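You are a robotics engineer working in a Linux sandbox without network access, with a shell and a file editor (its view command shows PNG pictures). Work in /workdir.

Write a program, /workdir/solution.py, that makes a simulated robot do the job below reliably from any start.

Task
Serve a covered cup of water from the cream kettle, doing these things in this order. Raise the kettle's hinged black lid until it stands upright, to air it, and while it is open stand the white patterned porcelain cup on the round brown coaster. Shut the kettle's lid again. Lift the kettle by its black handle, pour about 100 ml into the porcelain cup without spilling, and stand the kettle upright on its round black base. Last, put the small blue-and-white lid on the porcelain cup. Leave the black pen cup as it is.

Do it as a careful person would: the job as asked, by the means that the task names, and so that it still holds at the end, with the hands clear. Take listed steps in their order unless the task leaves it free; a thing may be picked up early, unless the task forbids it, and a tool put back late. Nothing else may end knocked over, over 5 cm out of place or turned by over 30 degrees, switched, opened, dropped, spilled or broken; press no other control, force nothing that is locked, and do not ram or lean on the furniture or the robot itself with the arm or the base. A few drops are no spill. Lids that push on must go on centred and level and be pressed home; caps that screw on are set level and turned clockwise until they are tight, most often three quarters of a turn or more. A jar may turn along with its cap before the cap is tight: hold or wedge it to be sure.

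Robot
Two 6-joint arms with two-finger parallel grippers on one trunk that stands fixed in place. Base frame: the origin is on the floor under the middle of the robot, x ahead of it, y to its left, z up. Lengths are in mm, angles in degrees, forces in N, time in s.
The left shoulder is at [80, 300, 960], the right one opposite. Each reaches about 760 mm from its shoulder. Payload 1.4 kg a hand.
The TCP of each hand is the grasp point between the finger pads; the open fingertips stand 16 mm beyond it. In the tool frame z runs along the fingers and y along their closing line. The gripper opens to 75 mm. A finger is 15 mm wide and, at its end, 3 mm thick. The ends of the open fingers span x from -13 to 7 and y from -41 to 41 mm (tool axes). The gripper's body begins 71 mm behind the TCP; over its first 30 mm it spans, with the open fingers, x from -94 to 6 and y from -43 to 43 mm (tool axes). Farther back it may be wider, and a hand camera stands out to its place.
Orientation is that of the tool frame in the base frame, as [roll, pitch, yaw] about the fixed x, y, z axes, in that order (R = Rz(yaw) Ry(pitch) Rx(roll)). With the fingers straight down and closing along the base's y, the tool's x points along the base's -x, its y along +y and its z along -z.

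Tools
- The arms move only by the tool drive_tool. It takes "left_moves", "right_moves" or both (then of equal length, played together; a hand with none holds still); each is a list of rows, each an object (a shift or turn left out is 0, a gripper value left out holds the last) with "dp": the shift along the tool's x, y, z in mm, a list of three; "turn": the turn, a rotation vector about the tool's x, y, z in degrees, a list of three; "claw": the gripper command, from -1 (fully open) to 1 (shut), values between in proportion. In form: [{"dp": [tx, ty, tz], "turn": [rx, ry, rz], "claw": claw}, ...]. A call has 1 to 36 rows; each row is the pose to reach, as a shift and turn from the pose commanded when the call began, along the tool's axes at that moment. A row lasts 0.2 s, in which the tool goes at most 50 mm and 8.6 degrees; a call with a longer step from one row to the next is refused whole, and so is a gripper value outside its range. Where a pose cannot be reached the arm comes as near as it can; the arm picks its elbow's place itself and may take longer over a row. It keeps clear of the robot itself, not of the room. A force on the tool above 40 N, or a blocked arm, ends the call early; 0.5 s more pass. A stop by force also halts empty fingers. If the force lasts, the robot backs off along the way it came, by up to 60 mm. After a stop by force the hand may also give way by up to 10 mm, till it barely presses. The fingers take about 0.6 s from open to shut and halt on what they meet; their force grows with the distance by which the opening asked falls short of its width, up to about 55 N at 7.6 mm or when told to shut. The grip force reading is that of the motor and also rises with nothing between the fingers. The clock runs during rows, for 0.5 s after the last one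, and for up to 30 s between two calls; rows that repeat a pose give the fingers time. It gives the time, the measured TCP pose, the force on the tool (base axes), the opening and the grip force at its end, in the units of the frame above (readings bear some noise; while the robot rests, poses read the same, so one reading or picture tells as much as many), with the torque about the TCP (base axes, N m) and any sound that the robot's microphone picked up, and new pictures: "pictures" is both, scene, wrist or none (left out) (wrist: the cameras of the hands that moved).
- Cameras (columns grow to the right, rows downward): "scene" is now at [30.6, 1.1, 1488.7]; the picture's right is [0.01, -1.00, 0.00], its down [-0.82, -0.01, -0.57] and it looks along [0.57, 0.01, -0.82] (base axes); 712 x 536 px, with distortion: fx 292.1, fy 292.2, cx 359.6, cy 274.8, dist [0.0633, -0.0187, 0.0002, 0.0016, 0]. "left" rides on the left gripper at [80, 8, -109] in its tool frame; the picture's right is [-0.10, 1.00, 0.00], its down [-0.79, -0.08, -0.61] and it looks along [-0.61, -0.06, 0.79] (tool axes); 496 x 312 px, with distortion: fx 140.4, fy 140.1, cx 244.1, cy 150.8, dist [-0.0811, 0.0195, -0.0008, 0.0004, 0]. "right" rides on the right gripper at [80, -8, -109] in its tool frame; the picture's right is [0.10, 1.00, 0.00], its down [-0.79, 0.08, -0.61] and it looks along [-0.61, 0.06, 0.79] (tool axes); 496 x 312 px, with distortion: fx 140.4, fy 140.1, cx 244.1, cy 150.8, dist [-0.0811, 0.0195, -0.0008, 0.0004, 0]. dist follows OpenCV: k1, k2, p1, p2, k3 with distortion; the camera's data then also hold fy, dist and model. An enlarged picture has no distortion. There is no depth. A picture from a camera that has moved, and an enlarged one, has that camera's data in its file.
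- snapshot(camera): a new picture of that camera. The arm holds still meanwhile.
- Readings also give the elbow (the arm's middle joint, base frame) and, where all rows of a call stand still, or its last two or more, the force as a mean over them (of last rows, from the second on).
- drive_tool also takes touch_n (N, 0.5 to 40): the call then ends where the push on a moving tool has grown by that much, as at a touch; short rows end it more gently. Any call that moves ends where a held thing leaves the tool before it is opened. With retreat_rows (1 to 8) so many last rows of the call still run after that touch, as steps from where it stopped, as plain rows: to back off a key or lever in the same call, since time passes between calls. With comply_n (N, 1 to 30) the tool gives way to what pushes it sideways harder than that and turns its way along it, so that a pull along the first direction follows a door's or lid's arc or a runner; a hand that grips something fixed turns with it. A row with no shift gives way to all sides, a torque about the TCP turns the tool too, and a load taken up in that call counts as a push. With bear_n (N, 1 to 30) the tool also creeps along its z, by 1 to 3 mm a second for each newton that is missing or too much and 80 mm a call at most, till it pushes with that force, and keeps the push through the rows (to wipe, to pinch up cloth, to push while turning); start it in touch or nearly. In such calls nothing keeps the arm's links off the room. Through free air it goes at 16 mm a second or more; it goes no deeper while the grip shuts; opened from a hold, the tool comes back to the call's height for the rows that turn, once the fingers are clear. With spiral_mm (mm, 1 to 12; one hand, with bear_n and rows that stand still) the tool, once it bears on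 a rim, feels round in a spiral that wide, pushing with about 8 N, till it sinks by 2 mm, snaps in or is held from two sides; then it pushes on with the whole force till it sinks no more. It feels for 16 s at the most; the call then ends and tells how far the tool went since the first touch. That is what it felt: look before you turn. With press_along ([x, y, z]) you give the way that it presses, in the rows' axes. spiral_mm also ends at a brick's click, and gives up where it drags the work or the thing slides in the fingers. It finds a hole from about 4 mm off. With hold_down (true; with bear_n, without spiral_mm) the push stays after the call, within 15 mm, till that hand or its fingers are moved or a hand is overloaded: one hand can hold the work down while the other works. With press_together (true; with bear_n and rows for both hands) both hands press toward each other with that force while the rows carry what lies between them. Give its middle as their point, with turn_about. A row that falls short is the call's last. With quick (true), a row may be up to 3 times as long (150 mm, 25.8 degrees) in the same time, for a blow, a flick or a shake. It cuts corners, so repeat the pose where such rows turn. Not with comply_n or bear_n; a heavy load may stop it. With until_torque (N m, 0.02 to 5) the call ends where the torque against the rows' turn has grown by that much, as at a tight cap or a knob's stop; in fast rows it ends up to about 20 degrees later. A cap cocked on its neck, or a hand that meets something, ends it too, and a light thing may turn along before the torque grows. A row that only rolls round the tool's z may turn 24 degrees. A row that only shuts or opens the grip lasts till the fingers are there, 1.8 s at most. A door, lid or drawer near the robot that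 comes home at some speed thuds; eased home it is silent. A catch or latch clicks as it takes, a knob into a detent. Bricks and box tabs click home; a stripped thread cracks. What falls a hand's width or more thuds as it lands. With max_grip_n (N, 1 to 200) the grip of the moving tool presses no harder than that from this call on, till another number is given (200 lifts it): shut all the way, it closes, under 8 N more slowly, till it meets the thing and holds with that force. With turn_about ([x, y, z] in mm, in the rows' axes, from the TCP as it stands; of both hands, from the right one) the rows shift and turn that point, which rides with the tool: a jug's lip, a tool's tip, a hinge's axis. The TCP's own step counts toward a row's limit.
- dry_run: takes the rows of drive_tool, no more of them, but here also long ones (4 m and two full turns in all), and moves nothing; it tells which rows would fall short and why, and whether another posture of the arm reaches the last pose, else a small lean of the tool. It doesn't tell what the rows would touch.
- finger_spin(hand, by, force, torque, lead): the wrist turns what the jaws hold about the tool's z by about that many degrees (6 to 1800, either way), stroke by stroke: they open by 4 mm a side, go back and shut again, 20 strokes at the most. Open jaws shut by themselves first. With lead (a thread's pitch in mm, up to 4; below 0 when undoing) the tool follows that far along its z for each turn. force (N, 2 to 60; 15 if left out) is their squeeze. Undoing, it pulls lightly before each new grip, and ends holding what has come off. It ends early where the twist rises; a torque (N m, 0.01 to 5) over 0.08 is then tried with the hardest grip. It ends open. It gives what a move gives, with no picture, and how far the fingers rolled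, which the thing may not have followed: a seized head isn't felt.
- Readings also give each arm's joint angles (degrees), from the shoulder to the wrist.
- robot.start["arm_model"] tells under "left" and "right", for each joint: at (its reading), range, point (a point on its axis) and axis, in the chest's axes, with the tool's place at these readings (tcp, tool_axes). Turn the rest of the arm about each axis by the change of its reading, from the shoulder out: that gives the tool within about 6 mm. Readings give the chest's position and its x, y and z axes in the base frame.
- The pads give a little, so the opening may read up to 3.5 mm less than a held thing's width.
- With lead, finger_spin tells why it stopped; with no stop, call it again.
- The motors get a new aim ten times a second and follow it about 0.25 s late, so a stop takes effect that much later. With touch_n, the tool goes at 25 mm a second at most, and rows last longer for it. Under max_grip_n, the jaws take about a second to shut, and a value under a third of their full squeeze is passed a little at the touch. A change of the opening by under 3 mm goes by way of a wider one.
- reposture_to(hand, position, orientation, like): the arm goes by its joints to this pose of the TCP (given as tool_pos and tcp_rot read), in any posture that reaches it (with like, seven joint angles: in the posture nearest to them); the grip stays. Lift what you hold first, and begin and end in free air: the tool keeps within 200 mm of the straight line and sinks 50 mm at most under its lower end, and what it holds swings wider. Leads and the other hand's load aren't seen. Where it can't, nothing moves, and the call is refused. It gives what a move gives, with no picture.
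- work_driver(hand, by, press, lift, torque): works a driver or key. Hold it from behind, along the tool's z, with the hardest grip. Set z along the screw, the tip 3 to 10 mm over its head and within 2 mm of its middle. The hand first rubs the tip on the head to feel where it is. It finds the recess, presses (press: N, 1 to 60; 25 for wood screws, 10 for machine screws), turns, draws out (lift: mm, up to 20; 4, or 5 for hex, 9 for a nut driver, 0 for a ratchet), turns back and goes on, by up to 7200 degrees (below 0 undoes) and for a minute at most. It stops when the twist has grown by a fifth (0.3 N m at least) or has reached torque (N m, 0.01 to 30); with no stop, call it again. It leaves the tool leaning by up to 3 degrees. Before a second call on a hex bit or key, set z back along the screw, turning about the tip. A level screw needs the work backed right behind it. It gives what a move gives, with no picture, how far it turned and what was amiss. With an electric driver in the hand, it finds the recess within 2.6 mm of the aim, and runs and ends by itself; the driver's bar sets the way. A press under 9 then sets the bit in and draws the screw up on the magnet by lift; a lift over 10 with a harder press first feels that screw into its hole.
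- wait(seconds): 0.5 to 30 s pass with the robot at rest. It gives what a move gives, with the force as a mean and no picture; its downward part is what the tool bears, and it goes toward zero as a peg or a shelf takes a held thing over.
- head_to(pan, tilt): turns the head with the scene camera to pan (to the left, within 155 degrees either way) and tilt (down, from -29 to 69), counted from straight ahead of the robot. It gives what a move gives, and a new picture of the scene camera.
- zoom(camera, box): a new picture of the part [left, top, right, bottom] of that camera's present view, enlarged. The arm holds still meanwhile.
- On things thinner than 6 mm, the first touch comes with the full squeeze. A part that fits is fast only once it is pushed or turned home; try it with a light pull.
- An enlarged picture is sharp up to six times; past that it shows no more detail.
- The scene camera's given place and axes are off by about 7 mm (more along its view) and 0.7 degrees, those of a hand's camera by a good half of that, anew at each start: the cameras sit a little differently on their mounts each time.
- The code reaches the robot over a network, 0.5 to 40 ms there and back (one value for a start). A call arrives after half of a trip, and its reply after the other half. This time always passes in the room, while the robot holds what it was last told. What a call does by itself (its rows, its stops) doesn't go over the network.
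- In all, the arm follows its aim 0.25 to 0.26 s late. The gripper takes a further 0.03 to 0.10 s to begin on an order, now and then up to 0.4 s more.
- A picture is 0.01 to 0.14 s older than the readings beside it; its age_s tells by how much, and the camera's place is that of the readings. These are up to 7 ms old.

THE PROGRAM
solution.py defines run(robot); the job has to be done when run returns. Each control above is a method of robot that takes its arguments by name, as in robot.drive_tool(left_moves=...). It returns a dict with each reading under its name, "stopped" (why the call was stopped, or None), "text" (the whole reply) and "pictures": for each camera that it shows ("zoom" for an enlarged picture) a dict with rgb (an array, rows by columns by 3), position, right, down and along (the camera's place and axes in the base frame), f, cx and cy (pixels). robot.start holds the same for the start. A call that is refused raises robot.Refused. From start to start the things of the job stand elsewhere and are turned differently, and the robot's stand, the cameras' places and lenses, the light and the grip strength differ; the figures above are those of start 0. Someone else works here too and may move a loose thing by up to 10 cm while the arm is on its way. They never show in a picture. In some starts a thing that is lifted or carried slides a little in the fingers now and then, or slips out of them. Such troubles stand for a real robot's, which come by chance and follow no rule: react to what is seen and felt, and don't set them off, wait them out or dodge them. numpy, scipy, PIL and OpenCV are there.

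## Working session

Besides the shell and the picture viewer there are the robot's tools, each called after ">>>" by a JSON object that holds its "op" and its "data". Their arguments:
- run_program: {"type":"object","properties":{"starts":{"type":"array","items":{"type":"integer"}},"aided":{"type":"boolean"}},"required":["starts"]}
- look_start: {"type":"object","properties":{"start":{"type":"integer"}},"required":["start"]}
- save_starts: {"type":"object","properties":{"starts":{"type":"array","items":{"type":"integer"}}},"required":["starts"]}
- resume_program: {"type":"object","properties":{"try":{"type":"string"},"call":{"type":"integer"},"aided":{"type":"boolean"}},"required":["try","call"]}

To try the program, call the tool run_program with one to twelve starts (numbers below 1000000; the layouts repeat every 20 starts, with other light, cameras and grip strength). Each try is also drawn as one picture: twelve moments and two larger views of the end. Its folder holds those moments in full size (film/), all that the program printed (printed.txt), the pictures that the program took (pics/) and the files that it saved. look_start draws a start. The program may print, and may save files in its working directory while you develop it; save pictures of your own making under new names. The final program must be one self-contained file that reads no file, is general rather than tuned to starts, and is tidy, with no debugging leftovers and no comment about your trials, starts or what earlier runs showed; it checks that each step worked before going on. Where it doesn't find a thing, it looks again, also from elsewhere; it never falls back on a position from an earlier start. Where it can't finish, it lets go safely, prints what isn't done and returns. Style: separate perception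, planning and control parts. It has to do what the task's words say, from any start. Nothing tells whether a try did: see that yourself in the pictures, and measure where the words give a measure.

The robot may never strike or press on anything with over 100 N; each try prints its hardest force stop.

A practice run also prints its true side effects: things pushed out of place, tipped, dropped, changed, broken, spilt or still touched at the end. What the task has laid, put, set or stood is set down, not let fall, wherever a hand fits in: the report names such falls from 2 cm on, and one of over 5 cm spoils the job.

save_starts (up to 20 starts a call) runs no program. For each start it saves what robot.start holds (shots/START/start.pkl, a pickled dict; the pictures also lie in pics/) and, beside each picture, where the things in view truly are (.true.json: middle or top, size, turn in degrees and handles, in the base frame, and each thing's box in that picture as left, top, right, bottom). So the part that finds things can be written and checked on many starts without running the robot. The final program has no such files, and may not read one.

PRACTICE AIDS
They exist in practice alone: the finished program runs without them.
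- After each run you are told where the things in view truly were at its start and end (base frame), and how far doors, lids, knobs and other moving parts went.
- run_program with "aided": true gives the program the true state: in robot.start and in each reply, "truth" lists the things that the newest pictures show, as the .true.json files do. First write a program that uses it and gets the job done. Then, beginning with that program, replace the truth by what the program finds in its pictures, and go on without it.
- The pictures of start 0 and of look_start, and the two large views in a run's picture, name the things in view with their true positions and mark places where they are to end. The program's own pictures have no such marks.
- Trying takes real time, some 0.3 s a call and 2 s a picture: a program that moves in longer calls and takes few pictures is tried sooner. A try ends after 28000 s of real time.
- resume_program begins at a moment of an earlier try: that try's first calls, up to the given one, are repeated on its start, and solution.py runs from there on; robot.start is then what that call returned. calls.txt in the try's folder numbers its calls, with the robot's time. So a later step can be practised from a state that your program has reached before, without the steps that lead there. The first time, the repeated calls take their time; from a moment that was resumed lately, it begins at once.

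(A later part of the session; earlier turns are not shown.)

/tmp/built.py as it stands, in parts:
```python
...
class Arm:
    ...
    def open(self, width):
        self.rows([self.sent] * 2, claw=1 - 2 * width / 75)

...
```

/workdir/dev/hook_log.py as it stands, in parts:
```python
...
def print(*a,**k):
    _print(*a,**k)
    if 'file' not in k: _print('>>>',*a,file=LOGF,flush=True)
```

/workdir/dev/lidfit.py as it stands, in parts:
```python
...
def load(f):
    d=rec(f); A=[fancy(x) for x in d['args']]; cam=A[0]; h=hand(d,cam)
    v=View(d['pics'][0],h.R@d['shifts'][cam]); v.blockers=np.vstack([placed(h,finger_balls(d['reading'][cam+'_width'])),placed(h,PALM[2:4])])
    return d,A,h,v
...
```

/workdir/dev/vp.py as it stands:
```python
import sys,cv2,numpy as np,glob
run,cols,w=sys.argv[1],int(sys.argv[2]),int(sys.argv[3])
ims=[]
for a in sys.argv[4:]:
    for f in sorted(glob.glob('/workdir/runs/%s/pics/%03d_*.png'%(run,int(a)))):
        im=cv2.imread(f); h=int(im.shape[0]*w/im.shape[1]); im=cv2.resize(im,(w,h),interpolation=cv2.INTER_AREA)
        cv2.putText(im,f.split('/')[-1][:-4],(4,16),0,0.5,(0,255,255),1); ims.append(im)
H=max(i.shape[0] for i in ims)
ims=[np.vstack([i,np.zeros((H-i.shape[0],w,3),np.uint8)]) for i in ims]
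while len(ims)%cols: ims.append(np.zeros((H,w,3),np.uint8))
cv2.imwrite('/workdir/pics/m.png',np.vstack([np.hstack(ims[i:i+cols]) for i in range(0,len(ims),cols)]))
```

View /workdir/pics/m.png

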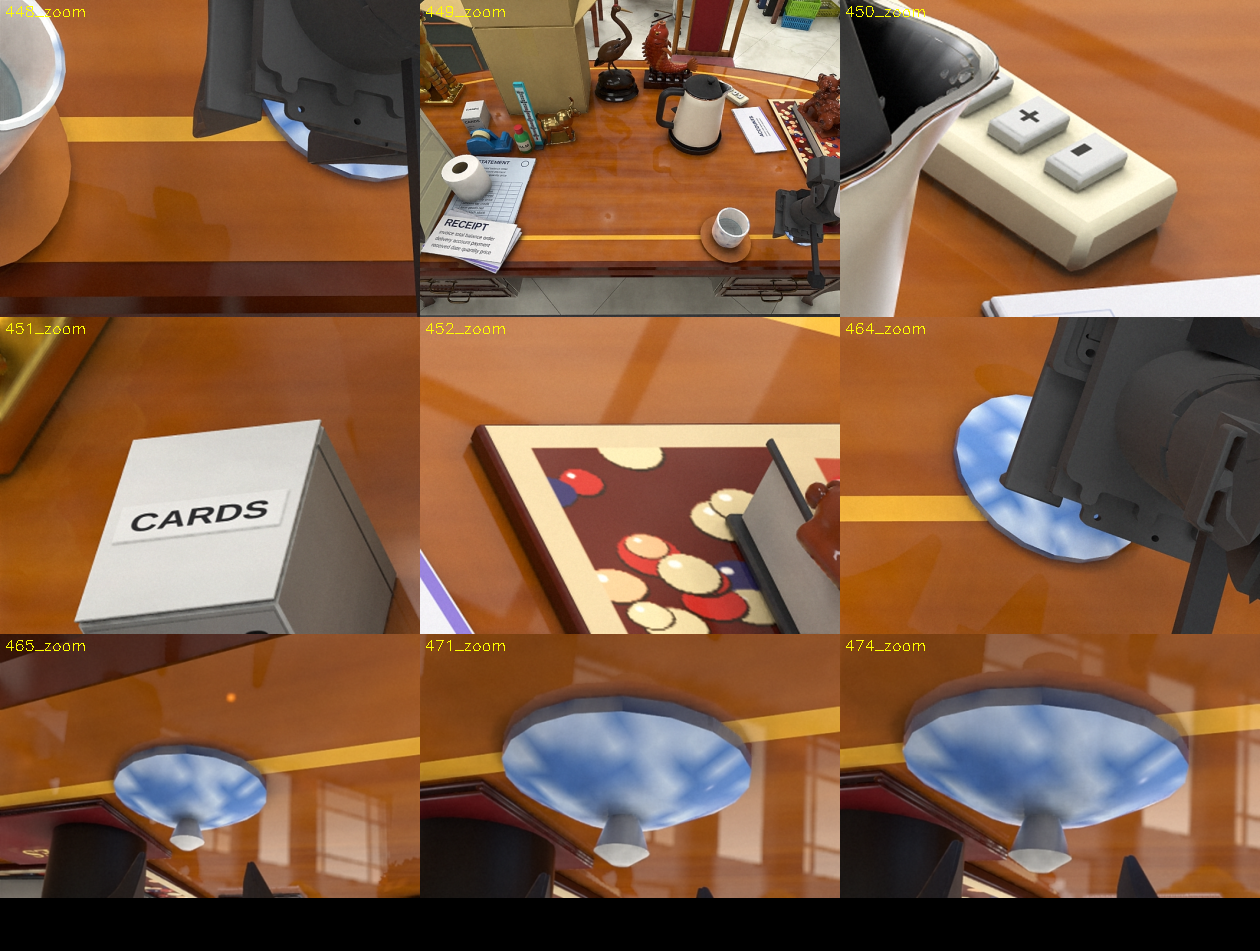

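>>> {"op": "run_program", "data": {"starts": [417,419,400,401,403,407,415]}}

```text
start 417: the program ran to its end; ended at 389 s after 440 calls; force stops 0; side effects: none; picture: runs/064_start417/film.png
truly, at the start (base frame, mm): kettle lid middle [661.0, 217.0, 979.0], turned to -0.0 degrees (shut 0.0, open 82.0); porcelain cup middle [643.0, -145.0, 823.0], turned -26.0 degrees; coaster middle [550.0, 20.0, 784.0], turned -90.0 degrees; kettle middle [660.0, 189.0, 878.0], turned -90.0 degrees; kettle base top [750.0, 40.0, 797.0], turned 90.0 degrees; cup lid middle [489.0, -133.0, 796.0], turned -20.0 degrees; pen cup middle [565.0, -285.0, 836.0], turned -90.0 degrees; notebook middle [565.0, -335.0, 783.0], turned -90.0 degrees; kettle switch middle [563.0, 165.0, 802.0], turned to -0.0 degrees (shut 0.0, open 14.0); brass windmill middle [685.0, -400.0, 921.0], turned -125.0 degrees; windmill rotor middle [672.0, -391.0, 1011.0], turned to 0.0 degrees (shut 0.0, open 360.0); envelope middle [501.0, 659.0, 790.0], turned -110.0 degrees; envelope middle [500.0, 661.0, 794.0], turned -105.0 degrees; receipt pad middle [498.0, 663.0, 798.0], turned -98.0 degrees; right top desk drawer middle [675.0, -295.0, 534.0], slid to 0.0 (shut 0.0, open 360.0); paper stack middle [634.0, 665.0, 784.0], turned -93.0 degrees
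truly, at the end (base frame, mm): kettle lid middle [750.0, 35.0, 995.0], turned to -0.0 degrees (shut 0.0, open 82.0); porcelain cup middle [550.0, 23.0, 830.0], turned -4.0 degrees; coaster middle [550.0, 20.0, 784.0], turned -90.0 degrees; kettle middle [728.0, 18.0, 894.0], turned -140.0 degrees; cup lid middle [551.0, 26.0, 889.0], turned -8.0 degrees; pen cup middle [565.0, -285.0, 836.0], turned -90.0 degrees; notebook middle [565.0, -335.0, 783.0], turned -90.0 degrees; windmill rotor middle [672.0, -391.0, 1011.0], turned to 0.0 degrees (shut 0.0, open 360.0); receipt pad middle [498.0, 663.0, 798.0], turned -98.0 degrees; envelope middle [500.0, 661.0, 794.0], turned -105.0 degrees; envelope middle [501.0, 659.0, 790.0], turned -110.0 degrees
truly, parts that move: kettle lid turns from 0 (shut) to 82 (open) degrees: -0 at the start, -0 to 82 on the way, -0 at the end; kettle switch turns from 0 (shut) to 14 (open) degrees: -0 at the start, -0 to -0 on the way, 0 at the end; windmill rotor turns from 0 (shut) to 360 (open) degrees: 0 at the start, 0 to 0 on the way, 0 at the end; right top desk drawer slides from 0 (shut) to 360 (open) mm: 0 at the start, 0 to 0 on the way, 0 at the end; remote cooler key slides from 0 (shut) to 3 (open) mm: -0 at the start, -0 to -0 on the way, -0 at the end; remote warmer key slides from 0 (shut) to 3 (open) mm: -0 at the start, -0 to -0 on the way, -0 at the end
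Done: the covered cup holds about 108 ml.

start 419: the program ran to its end; ended at 388 s after 439 calls; force stops 0; side effects: none; picture: runs/064_start419/film.png
truly, at the start (base frame, mm): kettle lid middle [661.0, 117.0, 979.0], turned to -0.0 degrees (shut 0.0, open 82.0); porcelain cup middle [714.0, -247.0, 823.0], turned 152.0 degrees; coaster middle [550.0, -80.0, 784.0], turned -90.0 degrees; kettle middle [660.0, 89.0, 878.0], turned -90.0 degrees; kettle base top [750.0, -60.0, 797.0], turned 90.0 degrees; cup lid middle [482.0, -242.0, 796.0], turned -27.0 degrees; pen cup middle [565.0, -385.0, 836.0], turned -90.0 degrees; notebook middle [565.0, -435.0, 783.0], turned -90.0 degrees; receipt pad middle [498.0, 563.0, 798.0], turned -98.0 degrees; envelope middle [500.0, 561.0, 794.0], turned -105.0 degrees; envelope middle [501.0, 559.0, 790.0], turned -110.0 degrees; kettle switch middle [563.0, 65.0, 802.0], turned to -0.0 degrees (shut 0.0, open 14.0); brass windmill middle [685.0, -500.0, 921.0], turned -125.0 degrees; windmill rotor middle [672.0, -491.0, 1011.0], turned to 0.0 degrees (shut 0.0, open 360.0); paper stack middle [634.0, 565.0, 784.0], turned -93.0 degrees; tissue roll middle [655.0, 612.0, 839.0], turned -90.0 degrees
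truly, at the end (base frame, mm): kettle lid middle [751.0, -63.0, 995.0], turned to -0.0 degrees (shut 0.0, open 82.0); porcelain cup middle [555.0, -80.0, 830.0], turned 151.0 degrees; coaster middle [550.0, -80.0, 784.0], turned -90.0 degrees; kettle middle [751.0, -91.0, 894.0], turned -90.0 degrees; cup lid middle [557.0, -79.0, 889.0], turned -12.0 degrees; pen cup middle [565.0, -385.0, 836.0], turned -90.0 degrees; receipt pad middle [498.0, 563.0, 798.0], turned -98.0 degrees; envelope middle [500.0, 561.0, 794.0], turned -105.0 degrees; envelope middle [501.0, 559.0, 790.0], turned -110.0 degrees; notebook middle [565.0, -435.0, 783.0], turned -90.0 degrees; windmill rotor middle [672.0, -491.0, 1011.0], turned to 0.0 degrees (shut 0.0, open 360.0)
truly, parts that move: kettle lid turns from 0 (shut) to 82 (open) degrees: -0 at the start, -0 to 82 on the way, -0 at the end; kettle switch turns from 0 (shut) to 14 (open) degrees: -0 at the start, -0 to -0 on the way, 0 at the end; windmill rotor turns from 0 (shut) to 360 (open) degrees: 0 at the start, 0 to 0 on the way, 0 at the end; remote cooler key slides from 0 (shut) to 3 (open) mm: -0 at the start, -0 to -0 on the way, -0 at the end; remote warmer key slides from 0 (shut) to 3 (open) mm: -0 at the start, -0 to -0 on the way, -0 at the end; right top desk drawer slides from 0 (shut) to 360 (open) mm: 0 at the start, 0 to 0 on the way, 0 at the end
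While trying to stand the cup on the coaster: stopped in row 4 (right hand): the held thing left the tool; the commanded pose is now the measured one.
Done: the covered cup holds about 98 ml.

start 400: the program ran to its end; ended at 336 s after 385 calls; force stops 0; side effects: none; picture: runs/064_start400/film.png
truly, at the start (base frame, mm): kettle lid middle [711.0, 67.0, 979.0], turned to -0.0 degrees (shut 0.0, open 82.0); porcelain cup middle [737.0, -275.0, 823.0], turned -134.0 degrees; coaster middle [529.0, -86.0, 784.0], turned 170.0 degrees; kettle middle [710.0, 39.0, 878.0], turned -90.0 degrees; kettle base top [800.0, -110.0, 797.0], turned 90.0 degrees; cup lid middle [564.0, -292.0, 796.0], turned 179.0 degrees; pen cup middle [615.0, -435.0, 836.0], turned -90.0 degrees; receipt pad middle [548.0, 513.0, 798.0], turned -98.0 degrees; envelope middle [550.0, 511.0, 794.0], turned -105.0 degrees; envelope middle [551.0, 509.0, 790.0], turned -110.0 degrees; notebook middle [615.0, -485.0, 783.0], turned -90.0 degrees; kettle switch middle [613.0, 15.0, 802.0], turned to -0.0 degrees (shut 0.0, open 14.0); paper stack middle [684.0, 515.0, 784.0], turned -93.0 degrees; tissue roll middle [705.0, 562.0, 839.0], turned -90.0 degrees; brass windmill middle [735.0, -550.0, 921.0], turned -125.0 degrees; windmill rotor middle [722.0, -541.0, 1011.0], turned to 0.0 degrees (shut 0.0, open 360.0)
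truly, at the end (base frame, mm): kettle lid middle [795.0, -113.0, 995.0], turned to -0.0 degrees (shut 0.0, open 82.0); porcelain cup middle [533.0, -84.0, 830.0], turned -111.0 degrees; coaster middle [529.0, -86.0, 784.0], turned 170.0 degrees; kettle middle [785.0, -139.0, 894.0], turned -109.0 degrees; cup lid middle [533.0, -83.0, 889.0], turned -157.0 degrees; receipt pad middle [548.0, 513.0, 798.0], turned -98.0 degrees; envelope middle [550.0, 511.0, 794.0], turned -105.0 degrees; envelope middle [551.0, 509.0, 790.0], turned -110.0 degrees; pen cup middle [615.0, -435.0, 836.0], turned -90.0 degrees
truly, parts that move: kettle lid turns from 0 (shut) to 82 (open) degrees: -0 at the start, -0 to 82 on the way, -0 at the end; kettle switch turns from 0 (shut) to 14 (open) degrees: -0 at the start, -0 to -0 on the way, 0 at the end; windmill rotor turns from 0 (shut) to 360 (open) degrees: 0 at the start, 0 to 0 on the way, 0 at the end; remote cooler key slides from 0 (shut) to 3 (open) mm: -0 at the start, -0 to -0 on the way, -0 at the end; right top desk drawer slides from 0 (shut) to 360 (open) mm: 0 at the start, 0 to 0 on the way, 0 at the end
Done: the covered cup holds about 93 ml.

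start 401: the program ran to its end; ended at 341 s after 396 calls; force stops 0; side effects: none; picture: runs/064_start401/film.png
truly, at the start (base frame, mm): kettle lid middle [661.0, 67.0, 979.0], turned to -0.0 degrees (shut 0.0, open 82.0); porcelain cup middle [731.0, -277.0, 823.0], turned -78.0 degrees; coaster middle [556.0, -150.0, 784.0], turned -180.0 degrees; kettle middle [660.0, 39.0, 878.0], turned -90.0 degrees; kettle base top [750.0, -110.0, 797.0], turned 90.0 degrees; cup lid middle [473.0, -291.0, 796.0], turned -108.0 degrees; pen cup middle [565.0, -435.0, 836.0], turned -90.0 degrees; receipt pad middle [498.0, 513.0, 798.0], turned -98.0 degrees; envelope middle [500.0, 511.0, 794.0], turned -105.0 degrees; envelope middle [501.0, 509.0, 790.0], turned -110.0 degrees; notebook middle [565.0, -485.0, 783.0], turned -90.0 degrees; paper stack middle [634.0, 515.0, 784.0], turned -93.0 degrees; kettle switch middle [563.0, 15.0, 802.0], turned to -0.0 degrees (shut 0.0, open 14.0); tissue roll middle [655.0, 562.0, 839.0], turned -90.0 degrees; brass windmill middle [685.0, -550.0, 921.0], turned -125.0 degrees; windmill rotor middle [672.0, -541.0, 1011.0], turned to 0.0 degrees (shut 0.0, open 360.0)
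truly, at the end (base frame, mm): kettle lid middle [751.0, -114.0, 995.0], turned to -0.0 degrees (shut 0.0, open 82.0); porcelain cup middle [561.0, -150.0, 830.0], turned -62.0 degrees; coaster middle [556.0, -150.0, 784.0], turned -179.0 degrees; kettle middle [750.0, -142.0, 894.0], turned -91.0 degrees; cup lid middle [561.0, -151.0, 889.0], turned -92.0 degrees; receipt pad middle [498.0, 513.0, 798.0], turned -98.0 degrees; envelope middle [500.0, 511.0, 794.0], turned -105.0 degrees; envelope middle [501.0, 509.0, 790.0], turned -110.0 degrees; pen cup middle [565.0, -435.0, 836.0], turned -90.0 degrees; notebook middle [565.0, -485.0, 783.0], turned -90.0 degrees
truly, parts that move: kettle lid turns from 0 (shut) to 82 (open) degrees: -0 at the start, -0 to 82 on the way, -0 at the end; kettle switch turns from 0 (shut) to 14 (open) degrees: -0 at the start, -0 to -0 on the way, 0 at the end; windmill rotor turns from 0 (shut) to 360 (open) degrees: 0 at the start, 0 to 0 on the way, 0 at the end; remote cooler key slides from 0 (shut) to 3 (open) mm: -0 at the start, -0 to -0 on the way, -0 at the end; right top desk drawer slides from 0 (shut) to 360 (open) mm: 0 at the start, 0 to 0 on the way, 0 at the end
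Done: the covered cup holds about 96 ml.

start 403: the program ran to its end; ended at 409 s after 454 calls; force stops 0; side effects: none; picture: runs/064_start403/film.png
truly, at the start (base frame, mm): kettle lid middle [661.0, 317.0, 979.0], turned to -0.0 degrees (shut 0.0, open 82.0); porcelain cup middle [626.0, 38.0, 823.0], turned 7.0 degrees; coaster middle [480.0, 161.0, 784.0], turned -138.0 degrees; kettle middle [660.0, 289.0, 878.0], turned -90.0 degrees; kettle base top [790.0, 74.0, 797.0], turned 180.0 degrees; cup lid middle [516.0, -15.0, 796.0], turned 9.0 degrees; kettle switch middle [563.0, 265.0, 802.0], turned to -0.0 degrees (shut 0.0, open 14.0); notebook middle [565.0, -235.0, 783.0], turned -90.0 degrees; pen cup middle [565.0, -185.0, 836.0], turned -90.0 degrees; brass windmill middle [685.0, -300.0, 921.0], turned -125.0 degrees; windmill rotor middle [672.0, -291.0, 1011.0], turned to 0.0 degrees (shut 0.0, open 360.0); guardian lion middle [785.0, -404.0, 907.0], turned 2.0 degrees; sample album middle [825.0, -350.0, 807.0], turned -93.0 degrees
truly, at the end (base frame, mm): kettle lid middle [785.0, 70.0, 995.0], turned to -0.0 degrees (shut 0.0, open 82.0); porcelain cup middle [486.0, 161.0, 830.0], turned 11.0 degrees; coaster middle [480.0, 161.0, 784.0], turned -138.0 degrees; kettle middle [766.0, 49.0, 894.0], turned -131.0 degrees; cup lid middle [488.0, 161.0, 889.0], turned 26.0 degrees; pen cup middle [565.0, -185.0, 836.0], turned -90.0 degrees; notebook middle [565.0, -235.0, 783.0], turned -90.0 degrees; windmill rotor middle [672.0, -291.0, 1011.0], turned to 0.0 degrees (shut 0.0, open 360.0)
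truly, parts that move: kettle lid turns from 0 (shut) to 82 (open) degrees: -0 at the start, -0 to 82 on the way, -0 at the end; kettle switch turns from 0 (shut) to 14 (open) degrees: -0 at the start, -0 to -0 on the way, 0 at the end; windmill rotor turns from 0 (shut) to 360 (open) degrees: 0 at the start, 0 to 0 on the way, 0 at the end; right top desk drawer slides from 0 (shut) to 360 (open) mm: 0 at the start, 0 to 0 on the way, 0 at the end; remote cooler key slides from 0 (shut) to 3 (open) mm: -0 at the start, -0 to -0 on the way, -0 at the end
Done: the covered cup holds about 99 ml.

start 407: the program ran to its end; ended at 532 s after 611 calls; force stops 0; side effects: none; picture: runs/064_start407/film.png
truly, at the start (base frame, mm): kettle lid middle [711.0, 267.0, 979.0], turned to -0.0 degrees (shut 0.0, open 82.0); porcelain cup middle [729.0, -81.0, 823.0], turned 67.0 degrees; coaster middle [529.0, 158.0, 784.0], turned -3.0 degrees; kettle middle [710.0, 239.0, 878.0], turned -90.0 degrees; kettle base top [800.0, 90.0, 797.0], turned 90.0 degrees; cup lid middle [553.0, -68.0, 796.0], turned -113.0 degrees; pen cup middle [615.0, -235.0, 836.0], turned -90.0 degrees; notebook middle [615.0, -285.0, 783.0], turned -90.0 degrees; kettle switch middle [613.0, 215.0, 802.0], turned to -0.0 degrees (shut 0.0, open 14.0); brass windmill middle [735.0, -350.0, 921.0], turned -125.0 degrees; windmill rotor middle [722.0, -341.0, 1011.0], turned to 0.0 degrees (shut 0.0, open 360.0)
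truly, at the end (base frame, mm): kettle lid middle [792.0, 89.0, 995.0], turned to -0.0 degrees (shut 0.0, open 82.0); porcelain cup middle [531.0, 161.0, 830.0], turned 84.0 degrees; coaster middle [529.0, 158.0, 784.0], turned -3.0 degrees; kettle middle [771.0, 71.0, 894.0], turned -140.0 degrees; cup lid middle [533.0, 160.0, 889.0], turned -92.0 degrees
truly, parts that move: kettle lid turns from 0 (shut) to 82 (open) degrees: -0 at the start, -0 to 82 on the way, -0 at the end; kettle switch turns from 0 (shut) to 14 (open) degrees: -0 at the start, -0 to -0 on the way, 0 at the end; windmill rotor turns from 0 (shut) to 360 (open) degrees: 0 at the start, 0 to 0 on the way, 0 at the end; right top desk drawer slides from 0 (shut) to 360 (open) mm: 0 at the start, 0 to 0 on the way, 0 at the end; remote cooler key slides from 0 (shut) to 3 (open) mm: -0 at the start, -0 to -0 on the way, -0 at the end
While trying to pour the water: the cup is not seen where the water is to go.
Done: the covered cup holds about 105 ml.

start 415: the program ran to its end; ended at 336 s after 415 calls; force stops 0; side effects: none; picture: runs/064_start415/film.png
truly, at the start (base frame, mm): kettle lid middle [611.0, -33.0, 979.0], turned to -0.0 degrees (shut 0.0, open 82.0); porcelain cup middle [611.0, -368.0, 823.0], turned 142.0 degrees; coaster middle [443.0, -247.0, 784.0], turned -176.0 degrees; kettle middle [610.0, -61.0, 878.0], turned -90.0 degrees; kettle base top [828.0, -212.0, 797.0], turned -81.0 degrees; cup lid middle [438.0, -387.0, 796.0], turned -16.0 degrees; receipt pad middle [448.0, 413.0, 798.0], turned -98.0 degrees; envelope middle [450.0, 411.0, 794.0], turned -105.0 degrees; envelope middle [451.0, 409.0, 790.0], turned -110.0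 degrees; paper stack middle [584.0, 415.0, 784.0], turned -93.0 degrees; kettle switch middle [513.0, -85.0, 802.0], turned to -0.0 degrees (shut 0.0, open 14.0); tissue roll middle [605.0, 462.0, 839.0], turned -90.0 degrees; pen cup middle [515.0, -535.0, 836.0], turned -90.0 degrees; notebook middle [515.0, -585.0, 783.0], turned -90.0 degrees; middle plastic drawer middle [526.0, 653.0, 890.0], slid to 0.0 (shut 0.0, open 220.0); balm bottle middle [765.0, 350.0, 832.0], turned -90.0 degrees
truly, at the end (base frame, mm): kettle lid middle [825.0, -215.0, 995.0], turned to -0.0 degrees (shut 0.0, open 82.0); porcelain cup middle [444.0, -246.0, 830.0], turned 145.0 degrees; coaster middle [443.0, -247.0, 784.0], turned -176.0 degrees; kettle middle [815.0, -241.0, 894.0], turned -110.0 degrees; cup lid middle [445.0, -247.0, 889.0], turned 6.0 degrees; receipt pad middle [448.0, 413.0, 798.0], turned -98.0 degrees; envelope middle [450.0, 411.0, 794.0], turned -105.0 degrees; envelope middle [451.0, 409.0, 790.0], turned -110.0 degrees; ribbon box middle [427.0, 690.0, 972.0], turned -88.0 degrees; pen cup middle [515.0, -535.0, 836.0], turned -90.0 degrees; ribbon box middle [427.0, 690.0, 889.0], turned -91.0 degrees; top plastic drawer middle [526.0, 653.0, 973.0], slid to 0.0 (shut 0.0, open 220.0); ballpoint pen middle [482.0, 681.0, 879.0], turned -92.0 degrees; middle plastic drawer middle [526.0, 653.0, 890.0], slid to 0.0 (shut 0.0, open 220.0); drawer tower middle [535.0, 653.0, 915.0], turned -90.0 degrees; notebook middle [515.0, -585.0, 783.0], turned -90.0 degrees
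truly, parts that move: kettle lid turns from 0 (shut) to 82 (open) degrees: -0 at the start, -0 to 82 on the way, -0 at the end; kettle switch turns from 0 (shut) to 14 (open) degrees: -0 at the start, -0 to -0 on the way, 0 at the end; middle plastic drawer slides from 0 (shut) to 220 (open) mm: 0 at the start, 0 to 0 on the way, 0 at the end; top plastic drawer slides from 0 (shut) to 220 (open) mm: 0 at the start, 0 to 0 on the way, 0 at the end; windmill rotor turns from 0 (shut) to 360 (open) degrees: 0 at the start, 0 to 0 on the way, 0 at the end; remote cooler key slides from 0 (shut) to 3 (open) mm: -0 at the start, -0 to -0 on the way, -0 at the end; remote warmer key slides from 0 (shut) to 3 (open) mm: -0 at the start, -0 to -0 on the way, -0 at the end; remote power key slides from 0 (shut) to 3 (open) mm: -0 at the start, -0 to -0 on the way, -0 at the end
Done: the covered cup holds about 98 ml.
```

View /workdir/runs/064_start407/film.png

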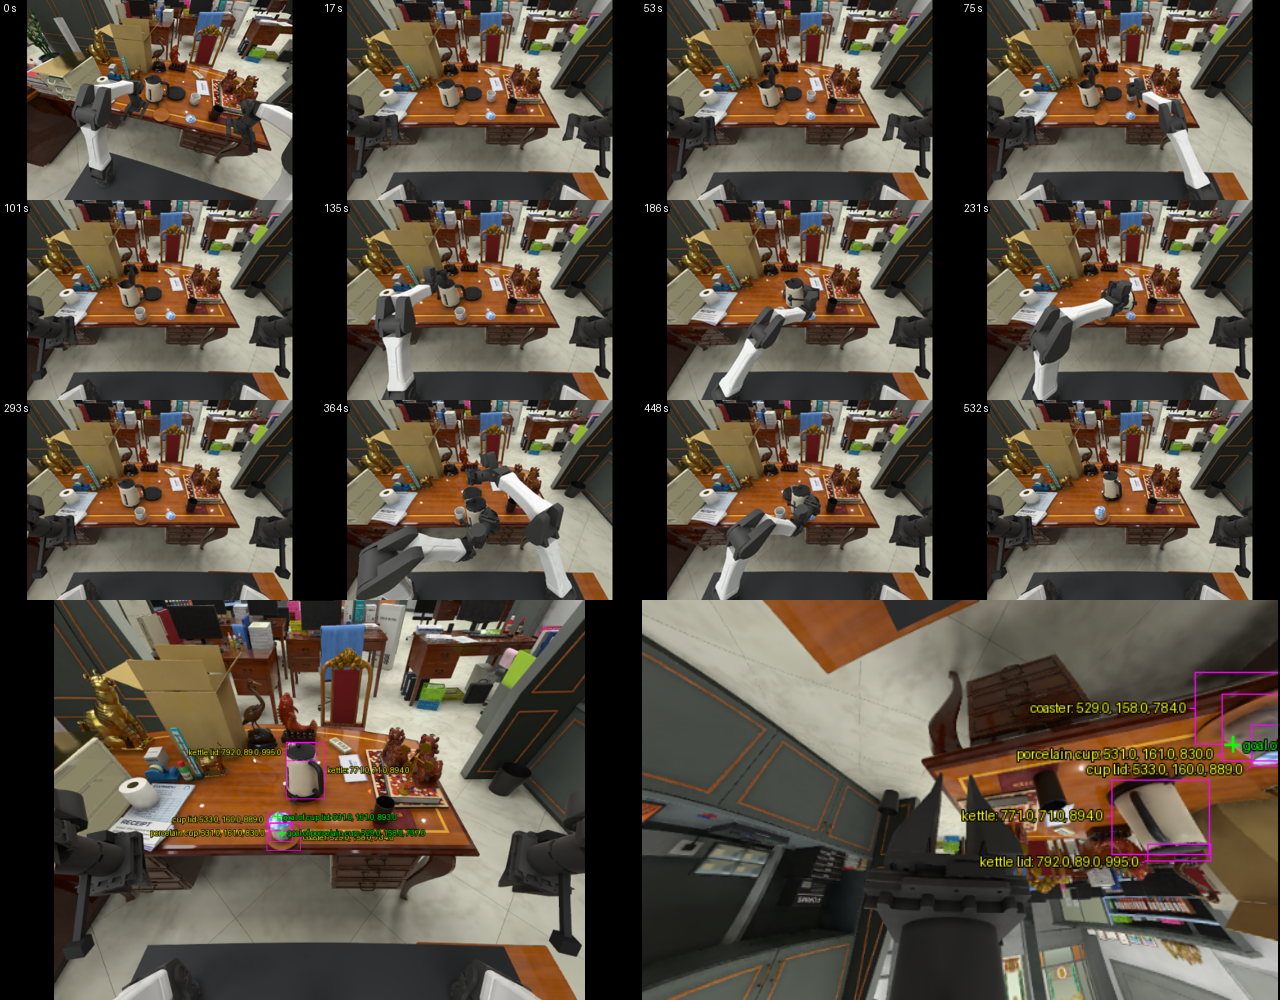

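View /workdir/runs/064_start419/film.png

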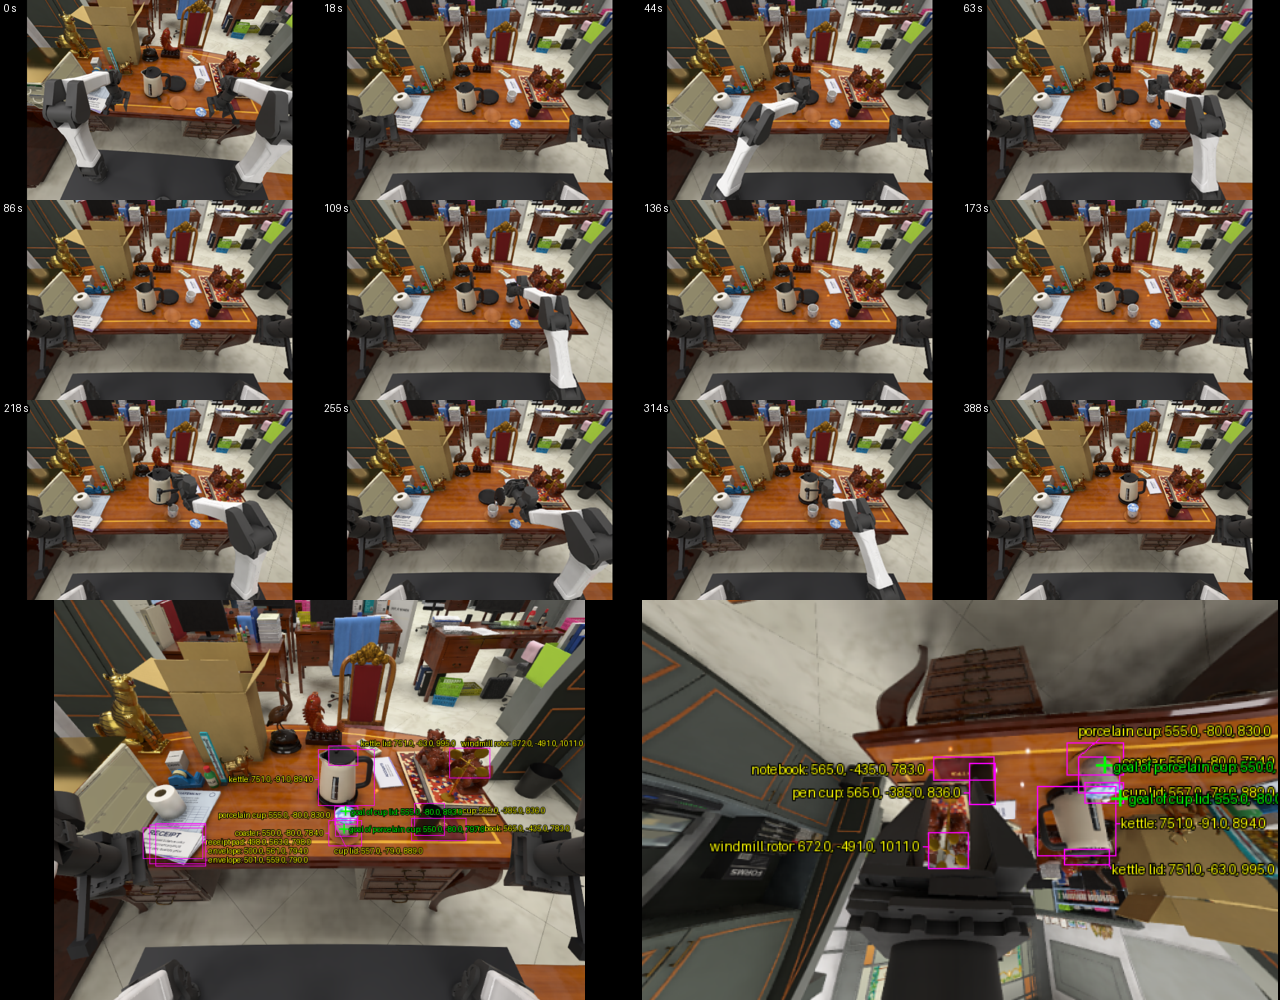

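```bash
cd /workdir && python3 - <<'E'
import json,glob,numpy as np
for f in sorted(glob.glob('runs/064_start407/pics/*.json')):
    d=json.load(open(f))
    print(f.split('/')[-1][:3], np.round(d['position']).astype(int).tolist(), round(d.get('f',0)), end=' | ')
E
echo; ls runs/064_start407; cat runs/064_start407/printed.txt
```

```text
000 [315, 308, 997] 140 | 000 [318, -310, 995] 140 | 000 [35, 22, 1498] 293 | 002 [314, 307, 1094] 450 | 007 [317, -310, 1094] 450 | 011 [38, 0, 1499] 293 | 012 [38, 0, 1499] 484 | 013 [38, 0, 1499] 1160 | 014 [38, 0, 1499] 484 | 015 [38, 0, 1499] 3230 | 016 [38, 0, 1499] 484 | 017 [38, 0, 1499] 3763 | 018 [38, 0, 1499] 484 | 019 [38, 0, 1499] 2829 | 021 [38, 0, 1499] 484 | 022 [38, 0, 1499] 2985 | 023 [38, 0, 1499] 484 | 024 [38, 0, 1499] 2639 | 025 [38, 0, 1499] 1160 | 026 [38, 0, 1499] 3164 | 027 [38, 0, 1499] 3680 | 028 [38, 0, 1499] 2833 | 029 [38, 0, 1499] 2985 | 030 [38, 0, 1499] 2643 | 034 [38, 0, 1499] 1160 | 035 [513, 288, 983] 134 | 037 [545, 289, 968] 149 | 040 [566, 291, 958] 134 | 054 [38, 0, 1499] 1160 | 055 [38, 0, 1499] 3164 | 056 [38, 0, 1499] 3763 | 057 [38, 0, 1499] 2833 | 058 [38, 0, 1499] 2928 | 059 [38, 0, 1499] 2643 | 063 [38, 0, 1499] 3164 | 064 [564, -154, 893] 303 | 067 [592, -139, 867] 314 | 071 [603, -134, 853] 271 | 083 [608, -131, 859] 211 | 084 [38, 0, 1499] 2434 | 085 [38, 0, 1499] 2833 | 090 [419, 80, 879] 216 | 091 [38, 0, 1499] 2030 | 092 [38, 0, 1499] 2833 | 094 [419, 81, 879] 216 | 095 [38, 0, 1499] 2030 | 096 [419, 81, 879] 202 | 101 [418, 86, 865] 216 | 102 [38, 0, 1499] 2057 | 103 [418, 86, 865] 206 | 116 [38, 0, 1499] 1160 | 117 [38, 0, 1499] 2733 | 118 [38, 0, 1499] 3763 | 119 [38, 0, 1499] 2833 | 120 [38, 0, 1499] 2928 | 121 [38, 0, 1499] 2643 | 125 [38, 0, 1499] 1160 | 126 [38, 0, 1499] 484 |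 127 [38, 0, 1499] 1314 | 128 [38, 0, 1499] 1260 | 129 [38, 0, 1499] 1345 | 130 [510, 217, 1061] 210 | 132 [561, 241, 1054] 223 | 135 [581, 248, 1055] 218 | 152 [38, 0, 1499] 1160 | 153 [38, 0, 1499] 2685 | 154 [38, 0, 1499] 3763 | 155 [38, 0, 1499] 2833 | 156 [38, 0, 1499] 2928 | 157 [38, 0, 1499] 2643 | 161 [38, 0, 1499] 1160 | 162 [491, 241, 964] 210 | 166 [546, 253, 957] 216 | 168 [573, 257, 957] 171 | 183 [39, 0, 1499] 1231 | 185 [39, 0, 1499] 1230 | 192 [39, 0, 1499] 1212 | 198 [39, 0, 1499] 1185 | 205 [38, 0, 1499] 1141 | 213 [38, 0, 1499] 1087 | 224 [38, 0, 1499] 999 | 228 [38, 0, 1499] 982 | 229 [38, 0, 1499] 2685 | 230 [38, 0, 1499] 3441 | 238 [38, 0, 1499] 987 | 246 [38, 0, 1499] 1079 | 253 [38, 0, 1499] 1133 | 259 [38, 0, 1499] 1239 | 266 [38, 0, 1499] 1309 | 271 [38, 0, 1499] 3441 | 280 [38, 0, 1499] 1211 | 287 [38, 0, 1499] 1125 | 292 [38, 0, 1499] 1086 | 298 [38, 0, 1499] 1116 | 305 [38, 0, 1499] 1158 | 311 [38, 0, 1499] 1186 | 317 [39, 0, 1499] 1204 | 323 [39, 0, 1499] 1213 | 328 [39, 0, 1499] 1258 | 331 [39, 0, 1499] 1259 | 346 [38, 0, 1499] 1160 | 347 [38, 0, 1499] 2685 | 348 [38, 0, 1499] 3763 | 349 [38, 0, 1499] 2833 | 350 [38, 0, 1499] 2928 | 351 [38, 0, 1499] 2643 | 354 [38, 0, 1499] 1160 | 355 [509, 275, 964] 205 | 358 [560, 279, 956] 189 | 360 [590, 281, 958] 144 | 374 [39, 0, 1499] 1231 | 376 [39, 0, 1499] 1231 | 383 [39, 0, 1499] 1203 | 389 [39, 0, 1499] 1185 | 395 [38, 0, 1499] 1141 | 404 [38, 0, 1499] 1087 | 413 [38, 0, 1499] 999 | 418 [38, 0, 1499] 982 | 419 [38, 0, 1499] 2685 | 420 [601, -61, 1132] 343 | 421 [601, -61, 1132] 561 | 432 [38, 0, 1499] 907 | 442 [38, 0, 1499] 843 | 449 [38, 0, 1499] 832 | 459 [38, 0, 1499] 885 | 465 [38, 0, 1499] 889 | 468 [601, -60, 1132] 561 | 470 [601, -60, 1132] 561 | 472 [601, -60, 1132] 561 | 474 [601, -60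, 1132] 561 | 476 [601, -60, 1132] 561 | 478 [601, -60, 1132] 561 | 480 [601, -60, 1132] 561 | 482 [601, -60, 1132] 561 | 484 [601, -60, 1132] 561 | 486 [601, -60, 1132] 561 | 488 [601, -60, 1132] 561 | 490 [601, -59, 1132] 561 | 492 [601, -59, 1132] 561 | 499 [38, 0, 1499] 888 | 500 [601, -59, 1131] 553 | 507 [38, 0, 1499] 867 | 514 [38, 0, 1499] 826 | 529 [38, 0, 1499] 902 | 539 [38, 0, 1499] 983 | 541 [38, 0, 1499] 2928 | 547 [38, 0, 1499] 1030 | 554 [38, 0, 1499] 1093 | 560 [38, 0, 1499] 1167 | 567 [38, 0, 1499] 1243 | 574 [39, 0, 1499] 1275 | 575 [39, 0, 1499] 2928 | 577 [39, 0, 1499] 1285 | 581 [39, 0, 1499] 1305 | 595 [38, 0, 1499] 1275 | 596 [38, 0, 1499] 2685 | 597 [38, 0, 1499] 3763 | 598 [38, 0, 1499] 2833 | 599 [38, 0, 1499] 2928 | 600 [38, 0, 1499] 2643 | 603 [38, 0, 1499] 3763 | 604 [421, 31, 871] 377 | 606 [434, 34, 853] 602 | 608 [443, 32, 842] 624 | 618 [446, 28, 851] 374 | 619 [38, 0, 1499] 2639 | 620 [38, 0, 1499] 2685 | 621 [38, 0, 1499] 484 | 625 [402, 214, 956] 378 | 626 [38, 0, 1499] 2510 | 627 [38, 0, 1499] 2685 | 629 [402, 214, 956] 378 | 630 [38, 0, 1499] 2510 | 631 [402, 214, 956] 325 | 635 [401, 215, 944] 378 | 636 [38, 0, 1499] 2510 | 637 [401, 215, 944] 304 | 649 [38, 0, 1499] 1274 | 650 [38, 0, 1499] 2685 | 651 [38, 0, 1499] 3513 | 652 [38, 0, 1499] 2833 | 653 [38, 0, 1499] 2928 | 654 [38, 0, 1499] 2643 | 
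calls.txt
film
film.png
pics
printed.txt
solution.py
While trying to pour the water: the cup is not seen where the water is to go.
Done: the covered cup holds about 105 ml.
```

```bash
cd /workdir && python3 dev/vp.py 064_start407 4 320 228 230 266 271 421 468 480 484 488 492 500 596; grep -n -E '^(2[3-7][0-9]) ' runs/064_start407/calls.txt | head -0
```

```text
(no output)
```

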